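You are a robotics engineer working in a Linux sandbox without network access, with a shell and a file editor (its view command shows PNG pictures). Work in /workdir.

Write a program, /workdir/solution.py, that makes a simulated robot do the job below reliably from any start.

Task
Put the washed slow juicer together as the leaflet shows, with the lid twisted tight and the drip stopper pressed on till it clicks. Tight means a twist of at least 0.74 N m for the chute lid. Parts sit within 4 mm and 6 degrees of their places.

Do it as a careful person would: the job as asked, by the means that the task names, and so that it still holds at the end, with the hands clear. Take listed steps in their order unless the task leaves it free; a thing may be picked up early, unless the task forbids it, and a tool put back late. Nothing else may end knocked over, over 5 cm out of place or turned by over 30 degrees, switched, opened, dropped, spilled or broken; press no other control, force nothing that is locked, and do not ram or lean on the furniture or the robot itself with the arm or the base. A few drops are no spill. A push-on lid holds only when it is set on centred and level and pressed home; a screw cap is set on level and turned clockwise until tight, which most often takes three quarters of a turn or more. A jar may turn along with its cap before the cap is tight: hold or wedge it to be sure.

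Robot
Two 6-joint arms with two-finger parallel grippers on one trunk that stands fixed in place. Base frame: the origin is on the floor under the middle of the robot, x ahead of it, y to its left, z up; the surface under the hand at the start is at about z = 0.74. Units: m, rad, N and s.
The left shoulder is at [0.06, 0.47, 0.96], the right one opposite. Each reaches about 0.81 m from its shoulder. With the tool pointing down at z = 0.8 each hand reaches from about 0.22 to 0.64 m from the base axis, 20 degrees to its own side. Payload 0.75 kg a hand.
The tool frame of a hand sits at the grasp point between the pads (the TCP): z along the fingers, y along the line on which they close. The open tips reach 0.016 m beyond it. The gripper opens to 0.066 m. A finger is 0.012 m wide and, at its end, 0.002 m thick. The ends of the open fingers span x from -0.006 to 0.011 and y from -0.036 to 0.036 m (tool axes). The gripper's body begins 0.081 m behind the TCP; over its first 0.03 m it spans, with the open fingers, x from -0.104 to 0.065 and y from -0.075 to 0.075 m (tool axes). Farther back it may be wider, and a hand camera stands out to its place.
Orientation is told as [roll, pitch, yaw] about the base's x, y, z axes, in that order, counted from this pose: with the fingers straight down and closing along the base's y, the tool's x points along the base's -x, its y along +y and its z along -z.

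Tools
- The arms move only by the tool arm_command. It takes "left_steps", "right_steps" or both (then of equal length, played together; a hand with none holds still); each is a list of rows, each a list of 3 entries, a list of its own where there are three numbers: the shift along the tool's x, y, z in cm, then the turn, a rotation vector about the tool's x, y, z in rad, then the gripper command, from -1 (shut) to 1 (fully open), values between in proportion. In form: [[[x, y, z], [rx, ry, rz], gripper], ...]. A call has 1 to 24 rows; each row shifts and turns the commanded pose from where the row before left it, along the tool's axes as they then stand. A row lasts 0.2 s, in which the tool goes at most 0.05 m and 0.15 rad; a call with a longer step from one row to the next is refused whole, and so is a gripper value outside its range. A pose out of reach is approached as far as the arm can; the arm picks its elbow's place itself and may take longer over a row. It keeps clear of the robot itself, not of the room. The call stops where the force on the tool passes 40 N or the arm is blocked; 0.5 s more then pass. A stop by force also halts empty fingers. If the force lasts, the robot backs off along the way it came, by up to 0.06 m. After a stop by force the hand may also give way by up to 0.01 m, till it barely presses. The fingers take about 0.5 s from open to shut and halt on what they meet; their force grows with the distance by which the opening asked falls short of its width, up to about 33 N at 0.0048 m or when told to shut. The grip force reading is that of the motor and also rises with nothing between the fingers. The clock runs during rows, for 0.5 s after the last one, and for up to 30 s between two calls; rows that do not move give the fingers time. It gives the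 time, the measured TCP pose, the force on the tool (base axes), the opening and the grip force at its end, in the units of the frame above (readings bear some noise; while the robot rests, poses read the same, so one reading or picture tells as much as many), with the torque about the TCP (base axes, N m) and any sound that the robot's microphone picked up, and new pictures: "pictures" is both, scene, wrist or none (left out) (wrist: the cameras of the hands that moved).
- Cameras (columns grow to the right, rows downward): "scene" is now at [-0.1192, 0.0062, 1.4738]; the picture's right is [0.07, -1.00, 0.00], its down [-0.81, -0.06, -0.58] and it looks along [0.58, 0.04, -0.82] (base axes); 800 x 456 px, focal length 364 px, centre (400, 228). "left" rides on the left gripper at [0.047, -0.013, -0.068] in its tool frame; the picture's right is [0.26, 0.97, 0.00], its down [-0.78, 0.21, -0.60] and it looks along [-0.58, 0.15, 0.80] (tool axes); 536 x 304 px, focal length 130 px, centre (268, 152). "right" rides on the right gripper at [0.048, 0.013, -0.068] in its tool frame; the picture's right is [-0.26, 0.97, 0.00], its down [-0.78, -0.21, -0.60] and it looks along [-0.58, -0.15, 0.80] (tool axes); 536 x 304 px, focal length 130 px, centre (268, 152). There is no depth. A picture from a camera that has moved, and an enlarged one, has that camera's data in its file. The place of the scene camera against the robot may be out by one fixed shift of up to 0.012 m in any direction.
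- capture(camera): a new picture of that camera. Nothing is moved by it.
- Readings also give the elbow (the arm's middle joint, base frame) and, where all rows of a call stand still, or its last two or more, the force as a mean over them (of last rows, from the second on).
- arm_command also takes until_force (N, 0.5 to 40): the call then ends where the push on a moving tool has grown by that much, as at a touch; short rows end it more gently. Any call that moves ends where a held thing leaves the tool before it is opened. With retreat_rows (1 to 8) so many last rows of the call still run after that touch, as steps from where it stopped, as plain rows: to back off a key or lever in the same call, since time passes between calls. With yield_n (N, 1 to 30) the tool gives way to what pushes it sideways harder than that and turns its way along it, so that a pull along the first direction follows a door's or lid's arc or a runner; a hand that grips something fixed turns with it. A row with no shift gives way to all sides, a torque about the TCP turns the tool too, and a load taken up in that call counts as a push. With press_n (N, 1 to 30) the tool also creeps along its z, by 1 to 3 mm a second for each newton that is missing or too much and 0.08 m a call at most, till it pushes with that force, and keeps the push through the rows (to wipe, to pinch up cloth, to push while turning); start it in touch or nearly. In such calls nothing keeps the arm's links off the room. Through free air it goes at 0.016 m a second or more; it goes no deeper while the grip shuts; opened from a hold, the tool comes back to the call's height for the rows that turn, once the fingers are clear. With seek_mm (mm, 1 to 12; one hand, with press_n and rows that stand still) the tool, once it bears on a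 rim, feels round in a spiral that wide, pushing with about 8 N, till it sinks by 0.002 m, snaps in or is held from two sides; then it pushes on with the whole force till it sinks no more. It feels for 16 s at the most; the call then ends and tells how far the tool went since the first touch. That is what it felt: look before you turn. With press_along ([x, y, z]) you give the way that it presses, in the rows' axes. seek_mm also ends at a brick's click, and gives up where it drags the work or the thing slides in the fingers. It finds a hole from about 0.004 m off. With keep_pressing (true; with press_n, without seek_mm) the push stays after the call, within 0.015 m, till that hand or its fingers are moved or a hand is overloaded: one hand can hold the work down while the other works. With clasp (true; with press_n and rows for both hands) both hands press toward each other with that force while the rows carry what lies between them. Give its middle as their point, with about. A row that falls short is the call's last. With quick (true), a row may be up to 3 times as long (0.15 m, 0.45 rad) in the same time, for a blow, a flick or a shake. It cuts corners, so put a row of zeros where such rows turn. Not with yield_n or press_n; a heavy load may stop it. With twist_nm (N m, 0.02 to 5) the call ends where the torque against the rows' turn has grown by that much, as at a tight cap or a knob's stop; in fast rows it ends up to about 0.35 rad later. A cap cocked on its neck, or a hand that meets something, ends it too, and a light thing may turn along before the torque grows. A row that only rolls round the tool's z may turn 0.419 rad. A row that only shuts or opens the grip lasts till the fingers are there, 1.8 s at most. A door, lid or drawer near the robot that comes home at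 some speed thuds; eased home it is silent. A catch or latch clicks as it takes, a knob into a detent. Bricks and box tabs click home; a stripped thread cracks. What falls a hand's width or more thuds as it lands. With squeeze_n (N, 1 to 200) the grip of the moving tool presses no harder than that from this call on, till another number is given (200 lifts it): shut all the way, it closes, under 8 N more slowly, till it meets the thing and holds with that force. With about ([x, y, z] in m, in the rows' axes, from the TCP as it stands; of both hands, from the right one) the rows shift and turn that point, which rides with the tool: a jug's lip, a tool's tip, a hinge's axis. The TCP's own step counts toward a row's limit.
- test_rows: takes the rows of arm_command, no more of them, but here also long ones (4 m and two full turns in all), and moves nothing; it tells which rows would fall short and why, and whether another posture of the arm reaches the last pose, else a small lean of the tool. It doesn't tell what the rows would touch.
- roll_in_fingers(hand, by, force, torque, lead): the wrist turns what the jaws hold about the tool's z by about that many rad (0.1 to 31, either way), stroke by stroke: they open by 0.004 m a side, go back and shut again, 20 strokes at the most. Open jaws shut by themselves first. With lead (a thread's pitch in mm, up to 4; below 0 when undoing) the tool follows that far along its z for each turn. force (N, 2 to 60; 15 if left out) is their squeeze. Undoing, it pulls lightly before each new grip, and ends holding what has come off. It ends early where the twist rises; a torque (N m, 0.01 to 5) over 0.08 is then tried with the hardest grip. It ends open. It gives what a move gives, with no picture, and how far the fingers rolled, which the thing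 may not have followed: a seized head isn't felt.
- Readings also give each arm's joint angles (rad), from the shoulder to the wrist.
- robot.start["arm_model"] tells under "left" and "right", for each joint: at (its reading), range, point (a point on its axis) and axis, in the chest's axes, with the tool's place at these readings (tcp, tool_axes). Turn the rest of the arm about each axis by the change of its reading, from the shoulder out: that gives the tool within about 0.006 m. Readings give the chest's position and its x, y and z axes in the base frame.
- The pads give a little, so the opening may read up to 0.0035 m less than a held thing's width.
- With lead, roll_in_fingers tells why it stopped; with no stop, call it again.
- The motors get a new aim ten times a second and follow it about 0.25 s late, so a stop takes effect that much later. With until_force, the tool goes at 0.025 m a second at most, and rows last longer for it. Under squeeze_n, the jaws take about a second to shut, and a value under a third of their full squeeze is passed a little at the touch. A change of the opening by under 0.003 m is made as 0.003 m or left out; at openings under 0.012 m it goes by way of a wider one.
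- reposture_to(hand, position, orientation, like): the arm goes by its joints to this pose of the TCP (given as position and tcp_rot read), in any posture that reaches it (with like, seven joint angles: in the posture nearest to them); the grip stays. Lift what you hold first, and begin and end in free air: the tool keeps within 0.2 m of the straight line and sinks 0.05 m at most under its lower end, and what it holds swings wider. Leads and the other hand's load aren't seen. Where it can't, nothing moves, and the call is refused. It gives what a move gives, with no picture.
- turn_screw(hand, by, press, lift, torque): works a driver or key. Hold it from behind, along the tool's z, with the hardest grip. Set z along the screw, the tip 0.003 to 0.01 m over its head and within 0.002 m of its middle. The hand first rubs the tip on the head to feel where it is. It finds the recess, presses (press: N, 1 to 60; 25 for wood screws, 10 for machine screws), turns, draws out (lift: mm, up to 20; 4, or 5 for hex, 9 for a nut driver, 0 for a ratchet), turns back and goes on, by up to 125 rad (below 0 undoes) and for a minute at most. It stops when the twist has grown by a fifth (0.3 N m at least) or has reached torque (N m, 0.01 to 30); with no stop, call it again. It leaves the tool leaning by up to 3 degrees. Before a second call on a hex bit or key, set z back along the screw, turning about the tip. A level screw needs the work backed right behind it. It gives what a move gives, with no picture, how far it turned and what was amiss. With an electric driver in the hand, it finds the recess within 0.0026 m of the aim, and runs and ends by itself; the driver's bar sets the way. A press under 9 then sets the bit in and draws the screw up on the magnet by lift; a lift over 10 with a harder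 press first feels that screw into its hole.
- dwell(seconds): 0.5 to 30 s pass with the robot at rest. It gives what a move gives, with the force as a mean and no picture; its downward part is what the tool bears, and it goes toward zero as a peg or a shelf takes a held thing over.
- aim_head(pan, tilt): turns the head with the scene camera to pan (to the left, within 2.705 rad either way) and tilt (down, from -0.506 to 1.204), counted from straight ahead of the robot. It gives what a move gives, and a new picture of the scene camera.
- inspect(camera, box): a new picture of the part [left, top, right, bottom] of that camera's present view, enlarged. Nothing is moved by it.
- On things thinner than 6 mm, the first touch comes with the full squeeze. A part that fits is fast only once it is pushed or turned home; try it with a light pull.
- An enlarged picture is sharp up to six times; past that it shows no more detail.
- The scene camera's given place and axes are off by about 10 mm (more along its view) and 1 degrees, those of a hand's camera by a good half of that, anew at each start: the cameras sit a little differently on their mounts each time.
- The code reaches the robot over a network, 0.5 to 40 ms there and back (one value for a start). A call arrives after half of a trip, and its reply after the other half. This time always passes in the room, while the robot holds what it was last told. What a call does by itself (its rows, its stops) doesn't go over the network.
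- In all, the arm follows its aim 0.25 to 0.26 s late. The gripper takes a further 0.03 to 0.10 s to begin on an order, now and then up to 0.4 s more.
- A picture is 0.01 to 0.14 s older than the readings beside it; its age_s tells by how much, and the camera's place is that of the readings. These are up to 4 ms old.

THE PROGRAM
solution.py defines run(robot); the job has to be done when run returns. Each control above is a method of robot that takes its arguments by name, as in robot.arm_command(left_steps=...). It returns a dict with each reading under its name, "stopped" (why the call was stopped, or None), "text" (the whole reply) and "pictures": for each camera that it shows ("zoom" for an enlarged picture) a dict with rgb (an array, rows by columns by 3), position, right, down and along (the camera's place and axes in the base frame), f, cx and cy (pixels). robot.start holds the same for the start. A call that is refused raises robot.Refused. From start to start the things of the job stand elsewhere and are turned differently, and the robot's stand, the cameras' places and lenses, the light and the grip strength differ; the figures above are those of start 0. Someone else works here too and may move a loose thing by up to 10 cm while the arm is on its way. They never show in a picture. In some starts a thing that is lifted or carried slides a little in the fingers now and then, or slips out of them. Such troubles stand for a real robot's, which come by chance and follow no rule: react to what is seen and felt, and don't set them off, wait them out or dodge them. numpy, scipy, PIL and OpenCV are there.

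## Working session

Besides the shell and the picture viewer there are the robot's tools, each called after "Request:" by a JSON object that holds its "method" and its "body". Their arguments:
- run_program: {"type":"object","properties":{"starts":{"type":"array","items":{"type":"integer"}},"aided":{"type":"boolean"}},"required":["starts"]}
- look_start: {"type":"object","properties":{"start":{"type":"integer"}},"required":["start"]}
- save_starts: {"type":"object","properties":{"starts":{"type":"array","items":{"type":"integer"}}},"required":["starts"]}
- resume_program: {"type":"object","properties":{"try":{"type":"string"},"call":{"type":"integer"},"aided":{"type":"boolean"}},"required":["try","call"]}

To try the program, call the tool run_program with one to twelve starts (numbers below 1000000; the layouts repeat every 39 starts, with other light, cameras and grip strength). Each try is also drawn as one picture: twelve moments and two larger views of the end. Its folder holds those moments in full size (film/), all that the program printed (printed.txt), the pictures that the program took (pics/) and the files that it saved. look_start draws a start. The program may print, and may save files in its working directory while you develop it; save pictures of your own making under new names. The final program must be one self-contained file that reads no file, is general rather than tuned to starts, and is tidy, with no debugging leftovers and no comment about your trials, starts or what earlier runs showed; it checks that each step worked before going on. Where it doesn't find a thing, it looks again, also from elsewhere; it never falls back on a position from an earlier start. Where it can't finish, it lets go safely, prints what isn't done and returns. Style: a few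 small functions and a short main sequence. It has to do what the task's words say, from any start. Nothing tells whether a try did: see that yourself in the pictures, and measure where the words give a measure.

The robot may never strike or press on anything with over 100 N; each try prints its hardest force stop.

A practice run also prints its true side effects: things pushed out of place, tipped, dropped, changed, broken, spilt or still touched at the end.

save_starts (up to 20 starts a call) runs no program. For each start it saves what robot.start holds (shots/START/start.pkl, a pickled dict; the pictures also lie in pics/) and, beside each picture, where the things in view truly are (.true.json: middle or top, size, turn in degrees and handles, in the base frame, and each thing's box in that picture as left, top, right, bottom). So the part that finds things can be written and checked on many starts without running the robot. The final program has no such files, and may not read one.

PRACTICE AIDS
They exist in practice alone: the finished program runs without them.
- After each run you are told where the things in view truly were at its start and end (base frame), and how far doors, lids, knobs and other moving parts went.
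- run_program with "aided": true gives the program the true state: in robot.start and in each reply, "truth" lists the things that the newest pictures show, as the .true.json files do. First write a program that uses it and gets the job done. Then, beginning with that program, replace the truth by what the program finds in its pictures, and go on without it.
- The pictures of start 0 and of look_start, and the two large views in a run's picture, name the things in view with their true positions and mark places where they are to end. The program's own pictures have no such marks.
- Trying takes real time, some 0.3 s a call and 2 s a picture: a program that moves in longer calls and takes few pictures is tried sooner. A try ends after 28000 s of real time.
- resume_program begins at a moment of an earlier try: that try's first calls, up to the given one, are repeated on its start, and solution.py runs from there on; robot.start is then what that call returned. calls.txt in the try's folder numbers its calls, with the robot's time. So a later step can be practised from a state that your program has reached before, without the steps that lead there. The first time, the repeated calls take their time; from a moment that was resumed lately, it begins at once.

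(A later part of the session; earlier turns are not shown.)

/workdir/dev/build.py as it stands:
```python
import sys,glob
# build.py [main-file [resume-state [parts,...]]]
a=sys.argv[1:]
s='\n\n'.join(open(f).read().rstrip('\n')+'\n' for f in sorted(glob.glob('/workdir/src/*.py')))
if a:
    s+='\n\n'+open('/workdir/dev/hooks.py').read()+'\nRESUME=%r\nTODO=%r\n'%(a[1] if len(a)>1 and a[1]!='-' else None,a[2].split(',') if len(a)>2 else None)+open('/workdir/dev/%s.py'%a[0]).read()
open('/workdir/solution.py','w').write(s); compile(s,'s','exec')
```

View /workdir/view/sheet.jpg

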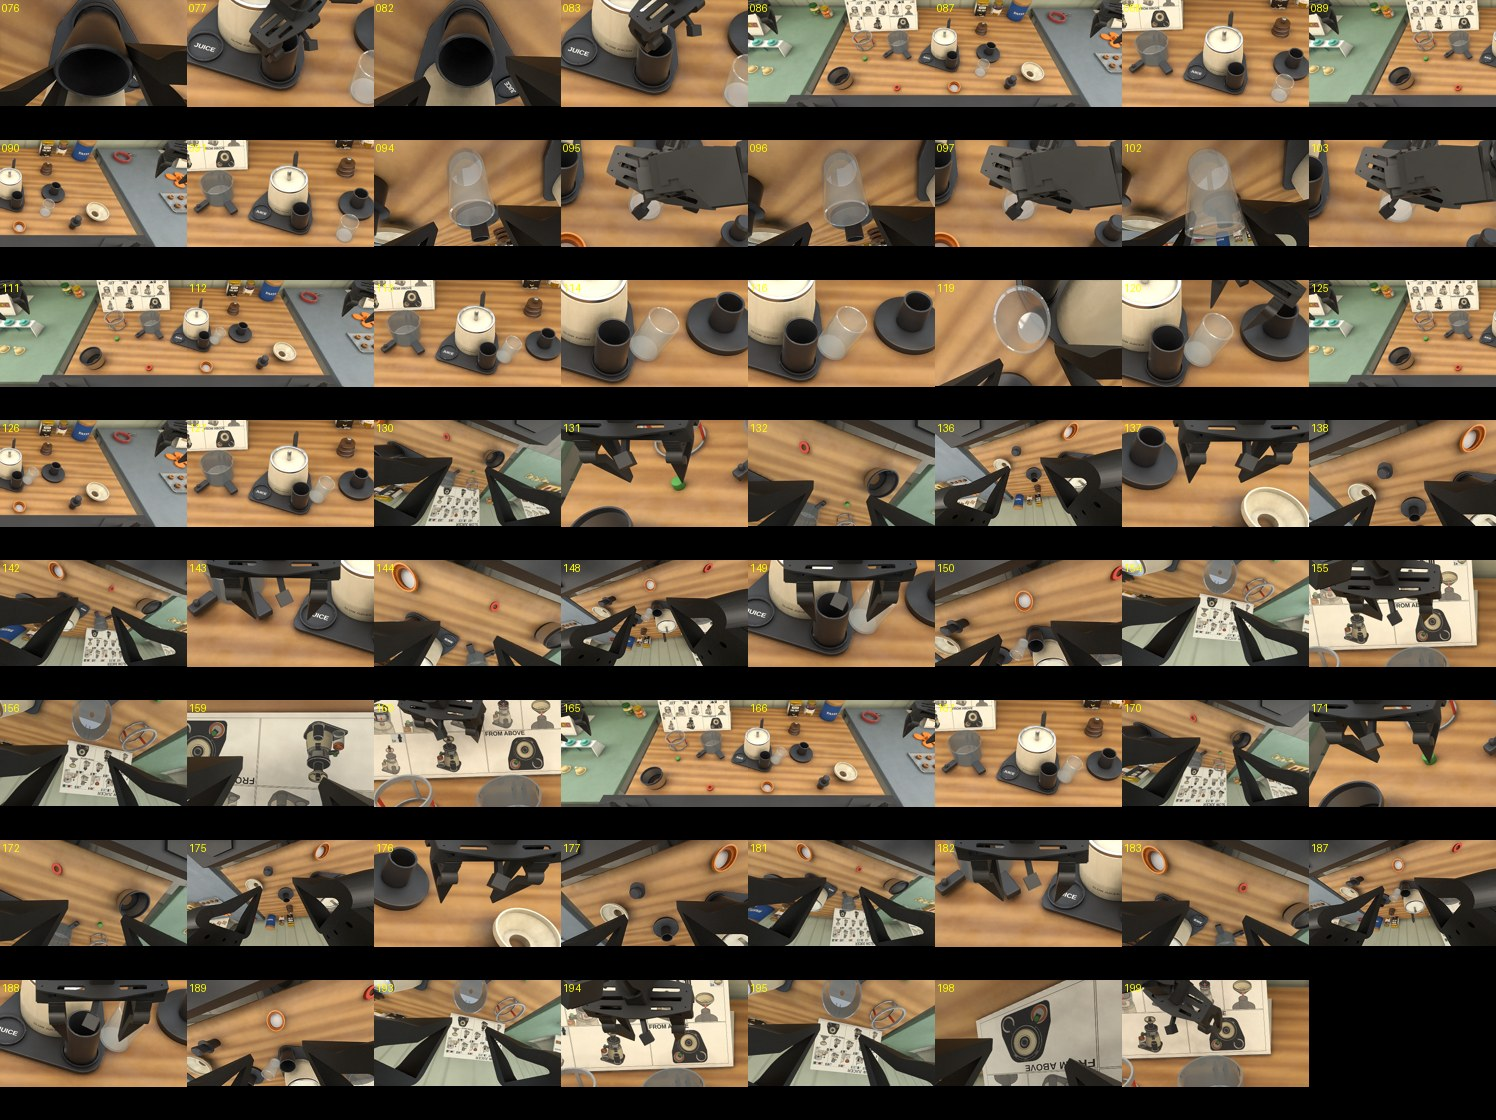

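```bash
cd /workdir; export OMP_NUM_THREADS=1 OPENBLAS_NUM_THREADS=1; cp solution.py /tmp/final_041.py; python3 dev/build.py main_log - pot,beaker
```

```text
(no output)
```

Request:
{"method": "run_program", "body": {"starts": [25,29], "aided": true}}

```text
start 25: the program ran to its end; ended at 141 s after 134 calls; force stops 0; side effects: none; picture: runs/042_start25/film.png
truly, at the start (base frame, m): juicer motor base middle [0.562, 0.066, 0.831], turned -105.0 degrees; juice beaker middle [0.46, -0.115, 0.782], turned -90.0 degrees; pulp pot middle [0.409, -0.202, 0.782], turned 92.0 degrees; froth sieve middle [0.344, -0.077, 0.753], turned 165.0 degrees; juicer drum middle [0.617, 0.296, 0.78], turned -90.0 degrees; shaft seal middle [0.402, 0.304, 0.745], turned 50.0 degrees; wiper cage middle [0.634, 0.509, 0.773], turned -20.0 degrees; strainer basket middle [0.472, 0.475, 0.774], turned 133.0 degrees; juicer auger middle [0.762, -0.243, 0.778], turned 128.0 degrees; fruit hopper middle [0.596, -0.408, 0.763], turned -141.0 degrees; fruit pusher middle [0.346, -0.325, 0.786], turned -82.0 degrees; drip stopper middle [0.356, 0.095, 0.749], turned -74.0 degrees; chute lid middle [0.579, -0.157, 0.777], turned -94.0 degrees
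truly, at the end (base frame, m): juicer motor base middle [0.562, 0.066, 0.831], turned -105.0 degrees; juice beaker middle [0.519, 0.149, 0.795], turned -85.0 degrees; pulp pot middle [0.482, 0.015, 0.795], turned 63.0 degrees; froth sieve middle [0.344, -0.077, 0.753], turned 165.0 degrees; juicer drum middle [0.617, 0.296, 0.78], turned -90.0 degrees; shaft seal middle [0.402, 0.304, 0.745], turned 50.0 degrees; wiper cage middle [0.634, 0.509, 0.773], turned -20.0 degrees; strainer basket middle [0.472, 0.475, 0.774], turned 133.0 degrees; juicer auger middle [0.762, -0.243, 0.778], turned 128.0 degrees; fruit hopper middle [0.596, -0.408, 0.763], turned -141.0 degrees; fruit pusher middle [0.346, -0.325, 0.786], turned -82.0 degrees; drip stopper middle [0.356, 0.095, 0.749], turned -74.0 degrees; chute lid middle [0.579, -0.157, 0.777], turned -94.0 degrees
The juicer is put together.

start 29: the program ran to its end; ended at 128 s after 124 calls; force stops 0; side effects: none; picture: runs/042_start29/film.png
truly, at the start (base frame, m): juicer motor base middle [0.468, -0.038, 0.831], turned -110.0 degrees; juice beaker middle [0.345, -0.235, 0.782], turned 84.0 degrees; pulp pot middle [0.5, -0.538, 0.782], turned -140.0 degrees; froth sieve middle [0.252, -0.09, 0.753], turned 79.0 degrees; juicer drum middle [0.509, 0.208, 0.78], turned -93.0 degrees; shaft seal middle [0.254, 0.188, 0.745], turned 133.0 degrees; wiper cage middle [0.539, 0.415, 0.773], turned 178.0 degrees; strainer basket middle [0.288, 0.458, 0.774], turned -70.0 degrees; juicer auger middle [0.653, -0.293, 0.778], turned -82.0 degrees; fruit hopper middle [0.329, -0.487, 0.763], turned 49.0 degrees; fruit pusher middle [0.263, -0.354, 0.786], turned 145.0 degrees; drip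 stopper middle [0.426, 0.388, 0.749], turned -165.0 degrees; chute lid middle [0.47, -0.3, 0.777], turned -77.0 degrees
truly, at the end (base frame, m): juicer motor base middle [0.468, -0.038, 0.831], turned -110.0 degrees; juice beaker middle [0.433, 0.048, 0.795], turned 105.0 degrees; pulp pot middle [0.386, -0.083, 0.795], turned -52.0 degrees; froth sieve middle [0.252, -0.09, 0.753], turned 79.0 degrees; juicer drum middle [0.509, 0.208, 0.78], turned -93.0 degrees; shaft seal middle [0.254, 0.188, 0.745], turned 133.0 degrees; wiper cage middle [0.539, 0.415, 0.773], turned 178.0 degrees; strainer basket middle [0.288, 0.458, 0.774], turned -70.0 degrees; juicer auger middle [0.653, -0.293, 0.778], turned -82.0 degrees; fruit hopper middle [0.329, -0.487, 0.763], turned 49.0 degrees; fruit pusher middle [0.263, -0.354, 0.786], turned 145.0 degrees; drip stopper middle [0.426, 0.388, 0.749], turned -165.0 degrees; chute lid middle [0.47, -0.3, 0.777], turned -77.0 degrees
The juicer is put together.
```

```bash
cd /workdir; cut -c1-260 runs/042_start25/log.txt | sed -n 14,120p
```

```text
22 8s seal 397.0 313.0 z-0.0 t0.0 y0 | true 402 304 z0..10 t0 y50
22 8s auger 757.7 -234.1 z0.0 t0.0 y0 | true 762 -243 z0..76 t0 y128
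24 31s   travel l miss 4
25 31s mount left [-1.1 -0.7  9.9  0.2 -0.4 -0.2]
27 31s   fit stop:0.60 siev:0.72 bask:0.83 cage:0.77 base:0.72 drum:0.55 seal:0.93 f:0.94 | hand [ 6.7  5.8 -1.8 -1.6  0.2  3.6] 0.4s
27 31s      per view []
28 36s   travel l miss 2
30 39s   travel r miss 3
31 39s mount right [ 2.2  0.5 -3.6  0.4 -0.1  0. ]
33 39s   fit stop:0.00 pot:0.71 hopp:0.38 push:0.74 siev:0.23 beak:0.15 lid:0.91 base:0.55 auge:0.38 f:0.50 | hand [-0.3 -1.3  7.5  2.5  1.2 -5.3] 0.4s
33 39s      per view []
34 44s   travel r miss 3
34 44s STATE pot {'arm_command': '6:10s', 'aim_head': '1:2s', 'inspectscene': '21:30s', 'inspectleft': '3:4s', 'inspectright': '3:4s'} cpu 26 mem 212012
34 44s - clear_hands  0.0s
37 44s   fit base:0.90 | base [0.  0.3 0.  0.  0.  0. ] 0.2s
37 44s       base 557.5 75.3 z0.0 t0.0 y-105 | true 562 66 z0..182 t0 y-105
37 44s - take_stock pot misfit [229.7 -12.2   0. ] | true 409 -202 z0..85 t0 y92 | base base 557.5 75.3 z0.0 t0.0 y-105 true 562 66 z0..182 t0 y-105 1.7s
37 44s PLAN pot right lean 22 flip 0 pinch 0 cost 1.0 drop 0 0.1s
37 44s - plan_part  0.2s
38 50s   travel r miss 6
40 50s   fit pot:0.06 siev:0.33 beak:0.76 lid:0.69 f:0.75 f:0.22 | hand [-5.3  7.9  5.6 -1.4  0.2 -1.2] pot [-4.1 -1.2 -0.  -0.   0.  -0. ] 0.3s
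40 50s      per view [['pot 203 0.08'], ['pot 170 0.05']]
40 50s       pot 401.6 -194.7 z-0.0 t0.0 y-0 | true 351 -159 z0..85 t0 y95
40 50s - lose pot 0.0s
40 50s TROUBLE in pick_up Trouble the pot is not where it was
42 53s   glide r x1 miss [-0.9 -0.3  0.7] 0.1deg F [ 1.3  0.7 -4.3] Mz 0.0 w66.1
43 57s   travel r miss 2
43 57s - clear_hands  0.2s
46 57s   fit base:0.90 | base [ 0.   0.3  0.   0.   0.  -0. ] 0.2s
46 57s       base 557.6 75.3 z0.0 t0.0 y-105 | true 562 66 z0..182 t0 y-105
46 57s - trace pot ['0.97 pot 345.0 -149.1 z-0.0 t0.0 y-0'] | true 348 -158 z0..85 t0 y95 0.4s
47 57s   fit pot:0.99 | pot [-0.3  0.  -0.  -0.  -0.  -0. ] 0.1s
47 57s       pot 344.7 -149.1 z-0.0 t0.0 y-0 | true 348 -158 z0..85 t0 y95
47 57s   fit pot:0.99 | pot [-0.1 -0.1 -0.2 -0.1 -0.1  0. ] 0.1s
47 57s       pot 344.9 -149.2 z-0.2 t0.1 y0 | true 348 -158 z0..85 t0 y95
47 57s - choose pot 344.7 -149.1 z-0.0 t0.0 y-0 0.4s
48 57s   fit pot:0.99 | pot [ 0. -0. -0. -0. -0. -0.] 0.1s
48 57s       pot 344.7 -149.1 z-0.0 t0.0 y-0 | true 348 -158 z0..85 t0 y95
48 57s - confirm True pot 344.7 -149.1 z-0.0 t0.0 y-0 0.2s
48 57s - take_stock pot misfit [218.9 -12.2   0. ] | true 348 -158 z0..85 t0 y95 | base base 557.6 75.3 z0.0 t0.0 y-105 true 562 66 z0..182 t0 y-105 2.9s
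48 57s PLAN pot right lean 22 flip 0 pinch 0 cost 1.0 drop 0 0.2s
48 57s - plan_part  0.2s
49 64s   travel r miss 7
51 64s   fit siev:0.77 beak:0.63 pot:0.75 f:0.72 f:0.00 | hand [-2.1  8.4  1.6 -1.4  0.6 -0.2] pot [ 0.1 -0.1 -0.1  0.  -0.   0. ] 0.4s
51 64s      per view [['pot 200 0.54'], ['pot 215 0.94']]
51 64s       pot 344.8 -149.2 z-0.1 t0.0 y0 | true 348 -158 z0..85 t0 y95
53 64s   fit siev:0.77 beak:0.66 pot:0.75 f:0.77 f:0.00 | hand [-0.2  0.1  0.4 -0.1 -0.  -0.4] pot [-0.1  0.   0.1 -0.   0.   0. ] 0.4s
53 64s      per view [['pot 205 0.57'], ['pot 215 0.93']]
53 64s       pot 344.7 -149.1 z-0.0 t0.0 y0 | true 348 -158 z0..85 t0 y95
54 67s   glide r x1 miss [-0.7  0.8  0.7] 0.2deg F [-4.4 -4.2  2.3] Mz 0.0 w66.1
56 67s   fit siev:0.95 beak:0.62 pot:0.72 f:0.73 f:0.00 | hand [-0.6  0.9 -0.3 -0.1 -0.   0. ] pot [ 0.1 -0.1 -0.2 -0.  -0.   0. ] 0.5s
56 67s      per view [['pot 211 0.55'], ['pot 165 0.94']]
56 67s       pot 344.8 -149.2 z-0.2 t0.0 y0 | true 348 -158 z0..85 t0 y95
57 69s   glide r x1 miss [-0.9  0.7 -0.2] 0.3deg F [-4.5 -5.5  1.9] Mz 0.12 w66.1
58 71s - grasp w55.4 g33.2 0.0s
59 72s   glide r x1 miss [-1.1  1.4  1.6] 0.4deg F [ 0.2 -0.4 -5.5] Mz 0.0 w55.4
61 72s   fit beak:0.72 pot:0.71 siev:0.98 f:0.27 f:0.00 | hand [-2.3 -0.1  0.4  0.2 -0.2 -0.8] pot [ 0.2 -1.8 -0.3 -0.2  0.2 -0. ] 0.4s
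61 72s      per view [['pot 209 0.54'], ['pot 145 0.95']]
61 72s       pot 346.8 -150.0 z38.4 t0.5 y0 | true 350 -159 z38..124 t1 y95
61 72s - pick_up  3.5s
62 77s   travel r miss 5
64 77s   fit lid:0.21 base:0.80 pot:0.57 f:0.15 | hand [-3.2 -3.4 -2.2  0.6 -0.5  0.5] pot [-0.   1.7 -1.   2.1 -0.2 -0. ] 0.4s
64 77s      per view [['pot 194 0.52'], ['pot 85 0.68']]
64 77s       pot 484.9 20.6 z33.5 t2.2 y-35 | true 487 13 z31..120 t4 y61
65 78s   glide r x1 miss [-1.3  0.4  1.6] 0.1deg F [-10.9 -12.   -0.7] Mz -0.09 w55.2
67 78s   fit lid:0.19 base:0.86 pot:0.60 f:0.09 | hand [-0.2 -0.   0.3  0.5 -0.   0.4] pot [ 0.1 -0.7 -0.  -0.5 -0.1  0. ] 0.4s
67 78s      per view [['pot 194 0.52'], ['pot 90 0.78']]
67 78s       pot 479.6 23.8 z34.4 t0.6 y-34 | true 482 15 z33..121 t3 y63
67 78s - line_up pot (24, 0, 5) misfit [ 1.8 22.2  0.6] 1.4s
68 80s   glide r x1 miss [ 1.2 -0.4  1.6] 0.4deg F [-2.8 -4.   2. ] Mz -0.12 w55.2
70 80s   fit lid:0.00 base:0.85 pot:0.67 f:0.21 | hand [-0.4  1.   0.   0.2 -0.2 -0. ] pot [ 0.4 -1.1  0.  -0.6 -0.4 -0. ] 0.4s
70 80s      per view [['pot 205 0.59'], ['pot 85 0.88']]
70 80s       pot 476.2 24.9 z20.7 t1.0 y-34 | true 479 16 z19..106 t2 y63
73 83s   trim r x3 miss [ 0.7 -1.9 -0.5] 0.8deg F [-6.4 -5.7 -0.4] Mz -0.02 w55.2
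75 83s   fit base:0.86 pot:0.67 f:0.26 | hand [ 0.1  0.2 -0.1  0.2  0.   0. ] pot [ 0.1  0.   0.   0.1 -0.1  0. ] 0.3s
75 83s      per view [['pot 200 0.59'], ['pot 84 0.86']]
75 83s       pot 477.5 25.9 z22.8 t1.0 y-34 | true 481 17 z21..108 t2 y63
75 83s - line_up pot (10, 0, 1.8) misfit [ 0.9 10.6  1. ] 1.5s
76 85s   glide r x1 miss [-0.5 -0.6 -2.1] 0.2deg F [ 9.4 10.  -1. ] Mz -0.05 w55.2
78 86s   trim r x2 miss [0.2 0.2 0.8] 0.3deg F [ 0.2  0.6 -3.4] Mz 0.06 w55.2
79 88s   glide r x1 miss [-0.3 -0.6 -1. ] 0.2deg F [2.4 3.6 6.5] Mz -0.03 w55.2
81 88s   fit base:0.85 pot:0.63 f:0.40 | hand [-0.2  0.5  0.   0.1  0.  -0.1] pot [-0.1 -0.3  0.2 -0.2  0.1 -0. ] 0.3s
81 88s      per view [['pot 208 0.55'], ['pot 65 0.89']]
81 88s       pot 478.3 25.4 z13.4 t0.1 y-33 | true 482 16 z12..98 t1 y63
84 92s   glide r x1 miss [0.  0.6 4.7] 0.4deg F [12.2 12.2 -2.3] Mz 0.04 w66.1
86 92s   fit lid:0.05 base:0.79 pot:0.78 f:0.45 | hand [-0.   0.2  0.3  0.4  0.3 -0.1] pot [ 0.6 -1.3  2.7 -1.   1.7 -0. ] 0.4s
86 92s      per view [['pot 184 0.99'], ['pot 135 0.49']]
86 92s       pot 477.1 22.8 z14.9 t2.0 y-105 | true 482 15 z12..97 t0 y63
86 92s - set_down  4.6s
87 97s   travel r miss 7
87 97s - clear_hands  0.1s
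90 97s   fit base:0.89 | base [ 0.1  0.2  0.   0.   0.  -0. ] 0.2s
90 97s       base 557.5 75.3 z0.0 t0.0 y-105 | true 562 66 z0..182 t0 y-105
90 97s - take_stock pot misfit [1.4 2.7 2. ] | true 482 15 z12..97 t0 y63 | base base 557.5 75.3 z0.0 t0.0 y-105 true 562 66 z0..182 t0 y-105 1.2s
90 97s DONE pot [1.4 2.7 2. ] | true 482 15 z12..97 t0 y63
90 97s STATE beaker {'arm_command': '29:46s', 'aim_head': '1:2s', 'inspectscene': '43:61s', 'inspectleft': '3:4s', 'inspectright': '14:16s'} cpu 41 mem 267500
90 97s - clear_hands  0.0s
93 97s   fit base:0.89 | base [-0.   0.3  0.   0.   0.   0.1] 0.2s
93 97s       base 557.5 75.3 z0.0 t0.0 y-105 | true 562 66 z0..182 t0 y-105
93 97s - take_stock beaker misfit [271.9 -12.2   0. ] | true 460 -115 z0..85 t0 y-90 | base base 557.5 75.3 z0.0 t0.0 y-105 true 562 66 z0..182 t0 y-105 1.3s
93 97s PLAN beaker left lean 40 flip 0 pinch 0 cost 4.3 drop 0 0.3s
93 97s - plan_part  0.4s
94 105s   travel l miss 10
96 105s   fit beak:0.80 lid:0.90 siev:0.98 f:0.85 f:0.80 | hand [ 4.4 -3.4  2.7 -0.   0.3  0.3] beaker [-0.2  0.   0.1 -0.  -0.  -0. ] 0.3s
96 105s      per view [['beaker 312 0.78'], ['beaker 290 0.83']]
96 105s       beaker 455.6 -105.8 z0.1 t0.0 y-0 | true 460 -115 z0..85 t0 y-90
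98 105s   fit beak:0.77 lid:0.91 siev:0.99 f:0.85 f:0.76 | hand [ 0.8  0.1  0.7  0.2  0.2 -0.1] beaker [-0.1  0.   0.2  0.   0.   0. ] 0.3s
```

```bash
cd /workdir; cat src/e_arm.py src/f_plan.py
```

```text
# ---------------------------------------------------------------- the arms

ELBOW, FOREARM, HAND = np.array([0.05955, 0, 0.3]), 0.3, 0.1998
REACH = 0.597  # of the wrist from the shoulder
LOWEST = np.array([-2.9, -1.7, 0.1, -2.95, 0.25, -2.95])  # joint angles that plans keep within
HIGHEST = np.array([2.9, 1.17, 2.75, 2.95, 2.1, 2.95])
SLACK = np.array([5.2, 11, 7.5, 1.5, 1.5, 3.5]) * 1e-3  # how far friction holds each joint behind its aim
MISREAD = np.r_[np.array([1, 0.8, 1.2, 1.6, 2.2, 2.2]) * DEG, 0.01, 0.01, 0.004]  # joints, then the shoulder's place
WANDER = np.array([0.15, 0.25, 0.3, 0.5, 0.5, 0.5]) * DEG  # the share of it that changes with the posture
STIFFNESS = np.array([170, 210, 205, 30, 82, 18])  # of the joints, in N m a radian
DOWN = np.diag([-1.0, 1, -1, 1])
OPEN = 66 * MM


class Trouble(Exception):
    """A step did not go as planned."""


class Stopped(Trouble):
    """The robot ended a move early."""


class Arm:
    """One arm. Its joints read a little wrong; by how much is learnt from what the cameras see."""

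    def __init__(self, robot, name, side):
        self.robot, self.name, self.side = robot, name, side
        self.shoulder = np.array([0.06, 0.47 * side, 0.96])
        self.error = np.zeros(15)
        self.doubt = np.diag(np.r_[WANDER, MISREAD] ** 2)
        self.upper, self.fore = (Frame(shape=shape) for shape in LINK_SHAPES)
        self.hand = Frame(shape=hand_shape(side))
        self.fingers = [Frame(parent=self.hand, shape=finger_shape(s)) for s in (1, -1)]
        self.bodies = [self.upper, self.fore, self.hand, *self.fingers]
        self.lead, self.opening, self.q, self.held, self.hold = np.zeros(6), OPEN, None, None, None
        self.heard = ""
        self.read(robot.start)
        self.camera = Frame(inv(self.reading) @ camera_pose(robot.start["pictures"][name]), self.hand)

    def links(self, q, error=None):
        """Poses of upper arm, forearm and tool at these joint readings."""
        error = self.error if error is None else error
        q = np.moveaxis(q + error[:6] + error[6:12], -1, 0)
        upper = pose(self.shoulder + error[12:]) @ spin(Z, q[0]) @ spin(Y, q[1])
        fore = upper @ pose(ELBOW) @ spin(Y, q[2])
        return upper, fore, fore @ pose(FOREARM * UP) @ spin(Z, q[3]) @ spin(Y, q[4]) @ spin(Z, q[5]) @ pose(HAND * UP)

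    def wrist(self, T):
        return T[..., :3, 3] - HAND * T[..., :3, 2] - self.shoulder - self.error[12:]

    def joints(self, T, error=None):
        """Joint readings that put the tool at these poses, or as near as it gets."""
        error = self.error if error is None else error
        x, y, z = np.moveaxis(self.wrist(T) + self.error[12:] - error[12:], -1, 0)
        upper, crook = np.linalg.norm(ELBOW), math.atan2(ELBOW[0], ELBOW[2])
        bend = np.arccos(np.clip((x * x + y * y + z * z - upper ** 2 - FOREARM ** 2) / (2 * upper * FOREARM), -1, 1))
        pitch = np.arctan2(np.hypot(x, y), z) - np.arctan2(FOREARM * np.sin(bend), upper + FOREARM * np.cos(bend))
        M = spin(Y, -pitch - bend) @ spin(Z, -np.arctan2(y, x)) @ T
        q = [np.arctan2(y, x), pitch - crook, bend + crook, np.arctan2(M[..., 1, 2], M[..., 0, 2]),
             np.arccos(np.clip(M[..., 2, 2], -1, 1)), np.arctan2(M[..., 2, 1], -M[..., 2, 0])]
        return np.stack(q, -1) - error[:6] - error[6:12]

    def strain(self, T):
        """How awkward these tool poses are; infinite where the arm cannot take them."""
        q, spare = self.joints(T), REACH - np.linalg.norm(self.wrist(T), axis=-1)
        margin = np.minimum(q - LOWEST, HIGHEST - q).min(-1)
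        cost = 3 * np.maximum(1 - spare / 0.02, 0) ** 2 + 3 * np.maximum(1 - margin / 0.25, 0) ** 2
        return np.where((spare > 0) & (margin > 0), cost + 0.15 * (q[..., [3, 5]] ** 2).sum(-1), np.inf)

    def read(self, reply):
        rotation = Rotation.from_euler("xyz", reply[self.name + "_tcp_rot"]).as_matrix()
        self.reading = pose(reply[self.name + "_position"], rotation) @ DOWN
        self.width, self.torque, self.reply = reply[self.name + "_grip_width"], reply[self.name + "_moment"][2], reply
        self.heard += reply["text"].partition("heard:")[2]
        q = self.joints(self.reading, np.zeros(15))
        keep = 1 if self.q is None else math.exp(-np.linalg.norm(q - self.q) / 1.5)
        fade = np.r_[np.full(6, keep), np.ones(9)]
        self.q, self.error = q, self.error * fade
        self.doubt = self.doubt * np.outer(fade, fade) + np.diag(np.r_[(1 - keep ** 2) * WANDER ** 2, np.zeros(9)])
        self.pose_bodies()

    def pose_bodies(self):
        self.upper.local, self.fore.local, self.hand.local = self.links(self.q)
        for finger, side in zip(self.fingers, (1, -1)):
            finger.local = pose((0, side * self.width / 2, 0))

    def sensitivity(self):
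        """How the tool's pose, in its own axes, depends on each of the errors."""
        back = inv(self.links(self.q)[2])
        return np.array([untwist(back @ self.links(self.q, self.error + d)[2]) for d in np.eye(15) * 1e-4]).T * 1e4

    def hand_doubt(self):
        H = self.sensitivity()
        return H @ self.doubt @ H.T + spread(0.4, 0.15)

    def learn(self, doubt_left):
        """The hand's frame has been fitted to pictures: take that into the errors."""
        H, before = self.sensitivity(), self.hand_doubt()
        seen = self.hand.local
        gain = self.doubt @ H.T @ np.linalg.inv(before)
        self.error = self.error + gain @ untwist(inv(self.links(self.q)[2]) @ seen)
        self.doubt = self.doubt - gain @ (before - doubt_left) @ gain.T
        self.error[:6] += wrap(self.joints(seen) - self.q)
        self.pose_bodies()

    def command(self, aims, **options):
        """Send the rows that lead from each aim (joint readings) to the next."""
        grip = float(np.clip(2 * self.opening / OPEN - 1, -1, 1))
        poses, rows = self.links(np.array(aims), np.zeros(15))[2], []
        for A, B in zip(poses, poses[1:]):
            count = 1 + int((np.linalg.norm(untwist(inv(A) @ B).reshape(2, 3), axis=1) / [0.049, 0.148]).max())
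            for k in range(count):
                step = untwist(inv(between(A, B, k / count)) @ between(A, B, (k + 1) / count)).round(7)
                rows.append([(100 * step[:3]).tolist(), step[3:].tolist(), grip])
        for first in range(0, len(rows), 24):
            self.read(self.robot.arm_command(**{self.name + "_steps": rows[first:first + 24]}, **options))
            if self.reply["stopped"]:
                self.lead = np.zeros(6)
                raise Stopped(f"the {self.name} arm was stopped: {self.reply['stopped']}")
        self.lead = aims[-1] - self.q
        if "out of reach" in self.reply["text"]:
            self.lead = self.lead.clip(-SLACK, SLACK)

    def relax(self):
        self.command([self.q + self.lead, self.q])

    def set_opening(self, opening, **options):
        self.opening = opening
        self.command([self.q + self.lead] * 3, **options)

    def give(self, q):
        """How far beyond these readings the joints are aimed for each newton that the fingertips push down."""
        tips = (self.links(q[..., None, :] + 1e-4 * np.eye(7, 6))[2] @ [0.004, 0, 0.016, 1])[..., 2]
        return (tips[..., 6:] - tips[..., :6]) * 1e4 / STIFFNESS

    def bear_down(self, q, newtons):
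        aim = q + newtons * self.give(q)
        self.command([*np.linspace(self.q + self.lead, aim, 6), aim])

    def follow(self, way, pace=1.0, touching=False, push=0, **options):
        """Move through joint readings, each aim leading its joint by what friction holds it back."""
        way = np.concatenate([[self.q], *(np.linspace(a, b, 2 + int(np.abs(b - a).max() / 0.03))[1:]
                                          for a, b in zip([self.q, *way], way))])
        poses = self.links(way)[2]
        moves = np.array([untwist(inv(A) @ B) for A, B in zip(poses, poses[1:])]).reshape(-1, 2, 3)
        effort = np.c_[np.linalg.norm(moves, axis=2) / [0.042, 0.13], np.abs(np.diff(way, axis=0)) / 0.2].max(1)
        effort = np.r_[0, np.cumsum(effort / pace + 1e-9)]
        calls = math.ceil(effort[-1] / 21)
        count = math.ceil(effort[-1] / calls + min(effort[-1], 2))
        speed = np.minimum(3, np.minimum(np.arange(count, 0, -1), np.arange(count) + 1))
        for call in range(calls):
            marks = (call + np.r_[0, np.cumsum(speed)] / speed.sum()) * effort[-1] / calls
            stops = np.array([np.interp(marks, effort, joint) for joint in way.T]).T
            leads = SLACK * np.clip(np.diff(stops, axis=0) / 2e-4, -1, 1)
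            self.command([self.q + self.lead, *(stops[1:] + leads + push * self.give(stops[1:]))], **options)
            if not touching:
                expected = np.where(np.abs(leads[-1]) == SLACK, leads[-1], self.lead.clip(-SLACK, SLACK))
                self.lead += (expected - self.lead) * min(0.3 + 0.05 * effort[-1] * pace, 0.8)
        if not touching and self.miss(poses[-1]) > 0.025:
            self.relax()
            raise Trouble(f"something holds the {self.name} arm back")

    def weights(self):
        """What counts in a miss of the tool: the foot of a held part, and sideways more than up or down."""
        foot = self.held.local[:3, 3] if self.held else np.zeros(3)
        shift = np.diag([1, 1, 0.6]) @ self.hand.T[:3, :3] @ np.c_[np.eye(3), np.cross(np.eye(3), foot).T]
        return np.r_[shift, 0.04 * np.eye(6)[3:]]

    def miss(self, target):
        return np.linalg.norm(self.weights() @ untwist(inv(self.hand.T) @ target))

    def trim(self, target, within, tries=4, **options):
        """Correct a small miss. The big joints move in jerks, so they are used only where it pays."""
        for _ in range(tries):
            if self.miss(target) < within:
                break
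            J, d = self.weights() @ self.sensitivity()[:, :6], self.weights() @ untwist(inv(self.hand.T) @ target)
            choices = []
            for big in itertools.product((0, 1), repeat=3):
                used = J * [*big, 1, 1, 1]
                step = np.linalg.solve(used.T @ used + 0.012 ** 2 * np.eye(6), used.T @ d)
                step /= max(1, np.abs(step).max() / 0.08)
                choices.append((np.sum((J @ step - d) ** 2) + sum(big) * 0.8 * MM ** 2, step))
            self.follow([self.q + min(choices, key=lambda choice: choice[0])[1]], 0.5, **options)
        return self.miss(target) < within

    def glide(self, *targets, pace=0.5, **options):
        """Move the tool in straight lines through poses."""
        way = self.joints(np.array([between(A, B, share) for A, B in zip((self.hand.T, *targets), targets)
                                    for share in np.linspace(0, 1, 5)[1:]]))
        if np.abs(np.diff([self.q, *way], axis=0)).max() > 0.6:
            raise Trouble(f"the {self.name} arm has no straight way there")
        self.follow(way, pace, **options)
# ---------------------------------------------------------------- planning grasps and ways

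# A grip closes on a width at a height of the part, this far (depth) beyond the TCP and this far (low) towards the
# fingers' lower edge. With a radius it pinches the wall. Soft parts are held gently; a snug grip opens only a little.
Grip = collections.namedtuple("Grip", "height width depth leans radius slope cost low soft snug", defaults=[0] * 6)
Hold = collections.namedtuple("Hold", "grip pose away cost")
Plan = collections.namedtuple("Plan", "cost arm hold take put drop")
LOW, HIGH, ANY = range(10, 56, 6), range(30, 76, 5), range(10, 89, 6)
CUP = [Grip(64, 58, 3, ANY), Grip(76, 3, 8, range(5, 36, 6), 27.5, cost=5)]
GRIPS = {
    "pot": CUP,
    "beaker": CUP,
    "sieve": [Grip(22, 58, 11, LOW)],
    "drum": [Grip(67, 3.4, 5, LOW, 57.5, 4.4)],
    "seal": [Grip(6.5, 30, 12.5, range(6, 50, 2), low=2, soft=True)],
    "stopper": [Grip(12, 22, 10.5, ANY, soft=True)],
    "cage": [Grip(61.5, 4, 11, LOW, 52)],
    "basket": [Grip(62.5, 3.4, 11, LOW, 46.7, 4.4), Grip(65.5, 3.4, 13, LOW, 46.9, 4.4, cost=9, snug=True),
               Grip(64.5, 3.4, 16, LOW[2:6], 46.8, 4.4, cost=15, low=4.5, snug=True)],
    "auger": [Grip(67, 17.8, 8, range(15, 81, 5))],
    "lid": [Grip(55, 51, 2, HIGH), Grip(64, 51, 10, range(50, 76, 5), cost=6)],
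    "hopper": [Grip(41.5, 3.2, 11, HIGH, 50.4)],
    "pusher": [Grip(80, 29, 6, range(30, 91, 5))],
}
FINGERTIPS = [Grip(0, 0, 16, LOW, low=4.5)]
CHUTE_FOOT = [Grip(16 + 5.9 * math.sin(a * DEG) + 11 * math.cos(a * DEG), 51, 5, [a]) for a in range(15, 61, 5)]

# The steps of the leaflet. A part's place is on another part, at a seat. On the way down the hand halts to look and
# correct: so high, so far back, to within so much. Where the fingers don't fit beside it, a part may slide the last
# bit. Flipped, the hand has its camera on top, from where it sees the shaft through the seal. A part is let go if it
# has come within the leeway: sideways, upward and tilted.
Place = collections.namedtuple("Place", "on seat halts slide spare flips leeway",
                               defaults=(0, 2.5, (0, 1), (4.5, 4, 7)))
PLACES = {
    "pot": Place("base", (*PULP, 12.2), [(24, 0, 5), (10, 0, 1.8)]),
    "beaker": Place("base", (*JUICE, 12.2), [(24, 0, 5), (10, 0, 1.8)]),
    "sieve": Place("beaker", (0, 0, 70.5), [(32, 0, 5), (18, 0, 2)]),
    "drum": Place("base", (0, 0, 121.3), [(75, 0, 3), (45, 0, 2), (12, 0, 1.5)]),
    "stopper": Place("drum", (*PEG, 25), [(28, 0, 4), (11.5, 0, 1)]),
    "seal": Place("base", (0, 0, 125.5), [(88, 25, 6), (56, 6, 4), (36, 0, 0.8)], 55, 1.2, [1], (3, 16, 16)),
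    "cage": Place("drum", (0, 0, 4.2), [(88, 0, 4), (45, 0, 2), (0, 0, 2)], 28),
    "basket": Place("cage", (0, 0, 0), [(88, 0, 3), (45, 0, 1.8), (0, 0, 0.8)], 28),
    "auger": Place("base", (0, 0, 134.5), [(78, 0, 4), (46, 0, 2), (29, 0, 1.3)], 20),
    "lid": Place("drum", (0, 0, 67), [(36, 0, 5), (17, 0, 1.3)]),
    "hopper": Place("lid", (0, 0, 62), [(32, 0, 5), (18, 0, 1.3)]),
    "pusher": Place("hopper", (0, 0, -35), [(92, 22, 6), (56, 0, 1.8)], 20),
}
ON_TABLE = Place(None, None, [(30, 0, 15)])
PAD = 3  # the middle of the pads, in mm along the tool's x
STANDOFF = 60 * MM
ROOMY = 25 * MM
ROUND = spin(Z, np.arange(0, 360, 12) * DEG)


class Room:
    """What stands in an arm's way, as a cloud of points. Farther out than edge, nothing is known."""

    def __init__(self, arm, bodies, edge):
        self.arm, self.edge = arm, edge
        self.points = np.concatenate([apply(body.T, piece.surface((3 if body.name in SHAPES else 15) * MM))
                                      for body in bodies for piece in body.shape])
        self.tree = cKDTree(self.points)
        self.open_hand = np.concatenate([block.surface(0.01) + (0, side * OPEN / 2, 0) for side, body in
                                         zip((0, 1, -1), (arm.hand, *arm.fingers)) for block in body.shape])

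    def trunk_gap(self, q):
        """The robot itself keeps the hand, taken as open and where its joints read, well clear of the trunk."""
        return TRUNK[0].distance(apply(self.arm.links(q, np.zeros(15))[2], self.open_hand)).min() - 6 * MM

    def gap_of(self, block, T, floor=TABLE):
        near = self.points[self.tree.query_ball_point(apply(T, block.middle), block.size + ROOMY)]
        corners = apply(T, block.corners)
        return min(block.distance(apply(inv(T), near)).min(initial=ROOMY),
                   corners[:, 2].min() - floor, self.edge - corners[:, 0].max())

    def gap(self, T, opening, load=None):
        """The least room round the hand at a tool pose; what is far from the tips counts as larger."""
        arm, q = self.arm, self.arm.joints(T)
        gaps = [self.gap_of(block, T) - 5 * MM for block in arm.hand.shape]
        gaps += [self.gap_of(arm.fore.shape[0], arm.links(q)[1]) - 5 * MM, self.trunk_gap(q)]
        for finger, side in zip(arm.fingers, (1, -1)):
            at = T @ pose((0, side * opening / 2, 0))
            gaps += [self.gap_of(finger.shape[0], at, floor=0), self.gap_of(finger.shape[1], at) - MM]
        if load:
            gaps.append(self.gap_of(hull_of(load.name), T @ load.local))
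        return min(gaps)


@functools.cache
def hull_of(name):
    points = np.concatenate([piece.surface(3 * MM) for piece in SHAPES[name]])
    directions = np.concatenate([ring(1, z, 1) for z in (-3, -0.2, 0.2, 3)])
    return Block(points[np.unique((points @ directions.T).argmax(0))] / MM)


def wide(grip):
    """The opening on the way to a part."""
    return min(OPEN, (grip.width + (8 if grip.snug else 20)) * MM)


def loose(grip):
    """The opening that lets a part go."""
    return min(OPEN, (grip.width + (3 if grip.soft else 8)) * MM)


def backed_off(T, hold, by=STANDOFF):
    return T @ pose(by * hold.away)


def holds(grips, headings=(0,), flips=(0, 1)):
    """The tool poses that these grips allow, in the part's own frame."""
    for grip in grips:
        sides, dearer = ((1, -1), 1 / 15) if grip.radius else ((0,), 1 / 30)
        for heading, side, lean, flip in itertools.product(headings, sides, grip.leans, flips):
            T = (spin(Z, heading * DEG) @ pose((0, side * grip.radius * MM, grip.height * MM))
                 @ spin(X, -side * grip.slope * DEG) @ spin(Y, -lean * DEG) @ DOWN @ spin(Z, flip * np.pi)
                 @ pose((-(PAD + grip.low * (1 - 2 * flip)) * MM, 0, -grip.depth * MM)))
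            yield Hold(grip, T, T[2, :3] if grip.radius else -UP, grip.cost + flip / 2 + lean * dearer)


def crowding(gap):
    return 6 * max(1 - gap / 0.015, 0) ** 2 if gap > 2 * MM else np.inf


def taking(room, hold, T):
    """The cost of taking a part with the tool at T. Nothing else may come between the fingers."""
    opening = wide(hold.grip)
    if apply(T, fingertips(opening))[:, 2].min() < TABLE - MM:
        return np.inf, 0
    gap = min(room.gap(backed_off(T, hold, by), opening) for by in (0, 0.02, STANDOFF))
    if gap > 2 * MM and min(room.gap(T, width) for width in np.linspace(hold.grip.width * MM, opening, 4)[:3]) < MM:
        return np.inf, 0
    return crowding(gap), 0


def halted(T, height, back=0, *_):
    """The tool's pose at a halt: so many mm above its end, and so many back towards the wrist."""
    return T + np.pad((height * UP - back * unit(T[..., :3, 2] * [1, 1, 0]))[..., None] * MM,
                      [(0, 0)] * (T.ndim - 2) + [(0, 1), (3, 0)])


def putting(room, hold, T, place):
    """The cost of setting a part down with the tool at T, and the height in mm from which it must slide home."""
    drop, opening = 0, loose(hold.grip)
    while (gap := room.gap(halted(T, drop), opening)) < place.spare * MM:
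        drop += max(1, place.spare - gap / MM)
        if drop > place.slide:
            return np.inf, 0
    gaps = [gap, room.gap(backed_off(halted(T, drop), hold, 0.02), opening)]
    gaps += [room.gap(halted(T, *halt), opening) for halt in place.halts if halt[0] > drop]
    return crowding(min(gaps) + 8 * MM * (place.slide > 0 and min(gaps) > MM)) + drop / 3, drop


def cheapest(poses, strains, judge, most=np.inf):
    best = (np.inf, None, 0)
    for k in np.argsort(strains):
        if strains[k] >= min(best[0] - 0.3, strains.min() + most):
            break
        cost, drop = judge(poses[k])
        if strains[k] + cost < best[0]:
            best = (strains[k] + cost, poses[k], drop)
    return best


def plan_move(rooms, name, here, there, place):
    """The best way to take a part from here to there in one grasp, or None."""
    turns, headings = (ROUND[:1], range(0, 360, 12)) if name == "drum" else (ROUND, [0])
    grips = GRIPS[name]
    if lean_of(there) > 20 * DEG:
        grips = [grip if grip.radius else grip._replace(leans=range(50, 141, 10)) for grip in grips]
    options = []
    for room, hold in itertools.product(rooms, holds(grips, headings, place.flips)):
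        takes, puts, strain = here @ turns @ hold.pose, there @ turns @ hold.pose, room.arm.strain
        at_put = strain(np.array([backed_off(puts, hold), *(halted(puts, *halt) for halt in place.halts)])).max(0)
        at_take = strain(np.array([takes, halted(takes, 40), backed_off(takes, hold)])).max(0)
        options.append((hold.cost + at_take.min() + at_put.min(), room, hold, takes, at_take, puts, at_put))
    best = Plan(np.inf, *[None] * 5)
    for bound, room, hold, takes, at_take, puts, at_put in sorted(options, key=lambda option: option[0]):
        if bound >= best.cost - 0.3:
            break
        put_cost, put, drop = cheapest(puts, at_put, lambda T: putting(room, hold, T, place), best.cost - bound)
        if hold.cost + put_cost + at_take.min() < best.cost:
            take_cost, take, _ = cheapest(takes, at_take, lambda T: taking(room, hold, T))
            if hold.cost + put_cost + take_cost < best.cost:
                best = Plan(hold.cost + put_cost + take_cost, room.arm, hold, take, put, drop)
    return best if best.arm else None


def plan_touch(rooms, grips, point, sweep=(0,)):
    """The best arm and hold to work at a point, with the tool's poses while it turns there through a sweep."""
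    best = Plan(np.inf, *[None] * 5)
    for room, hold in itertools.product(rooms, holds(grips)):
        strokes = pose(point) @ ROUND[:, None] @ spin(Z, np.array(sweep)) @ hold.pose
        strains = room.arm.strain(np.array([strokes, backed_off(strokes, hold, 0.04)])).max((0, 2)) + hold.cost
        strains[np.ptp(room.arm.joints(strokes), axis=1).max(1) > 2.5] = np.inf
        if strains.min() < best.cost:
            opening = wide(hold.grip) if hold.grip.width else 0
            cost, stroke, _ = cheapest(strokes, strains, lambda poses: (
                crowding(min(room.gap(T, opening) for T in poses[::2]) + 2 * MM), 0))
            if cost < best.cost:
                best = Plan(cost, room.arm, hold, stroke, None, 0)
    if not best.arm:
        raise Trouble("neither hand gets there")
    return best


def raised(arm, q, by):
    """The same tool pose higher up, drawn in as far as the reach asks."""
    T = shifted(arm.links(q)[2], by * UP)
    wrist = arm.wrist(T)
    excess = np.linalg.norm(wrist[:2]) - math.sqrt(max(REACH ** 2 - wrist[2] ** 2, 0.01))
    return arm.joints(shifted(T, -max(excess, 0) * unit(wrist * [1, 1, 0]))).clip(LOWEST, HIGHEST) if by else q


def plan_way(room, goal):
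    """Joint readings that lead the hand, and what it holds, clear of everything to a goal."""
    arm = room.arm
    ends = arm.links(np.array([arm.q, goal]))[2]
    opening = max(arm.width, 0 if arm.held else arm.opening)
    at_ends = np.array([room.gap(T, opening, arm.held) for T in ends])

    @functools.cache
    def clear(a, b, care):
        for T in RANDOM.permutation(arm.links(np.linspace(a, b, 3 + int(np.abs(np.subtract(a, b)).sum() / 0.1)))[2]):
            away = np.linalg.norm((ends - T)[:, :3, 3], axis=1)
            if room.gap(T, opening, arm.held) < min(0.018 * care, *(at_ends - 1.5 * MM / care + 0.1 * care * away)):
                return False
        return True

    up, down = ([raised(arm, q, by) for by in (0, 0.03, 0.07, 0.12, 0.2, 0.3)] for q in (arm.q, goal))
    ways = [(up[:a + 1], down[b::-1]) for a, b in sorted(itertools.product(range(6), repeat=2), key=sum)]
    detours = [(a + [(raised(arm, (a[-1] + b[0]) / 2, 0.1) + RANDOM.normal(0, 0.4, 6)).clip(LOWEST, HIGHEST)], b)
               for a, b in ways * 2]
    for care, tries in ((1, ways), (0.5, ways), (0.5, detours), (0.25, ways + detours)):
        for a, b in tries:
            way = [tuple(q) for q in a + b]
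            if all(clear(a, b, care) for a, b in zip(way, way[1:])):
                return np.array(way[1:])
    raise Trouble(f"the {arm.name} arm finds no free way")
```

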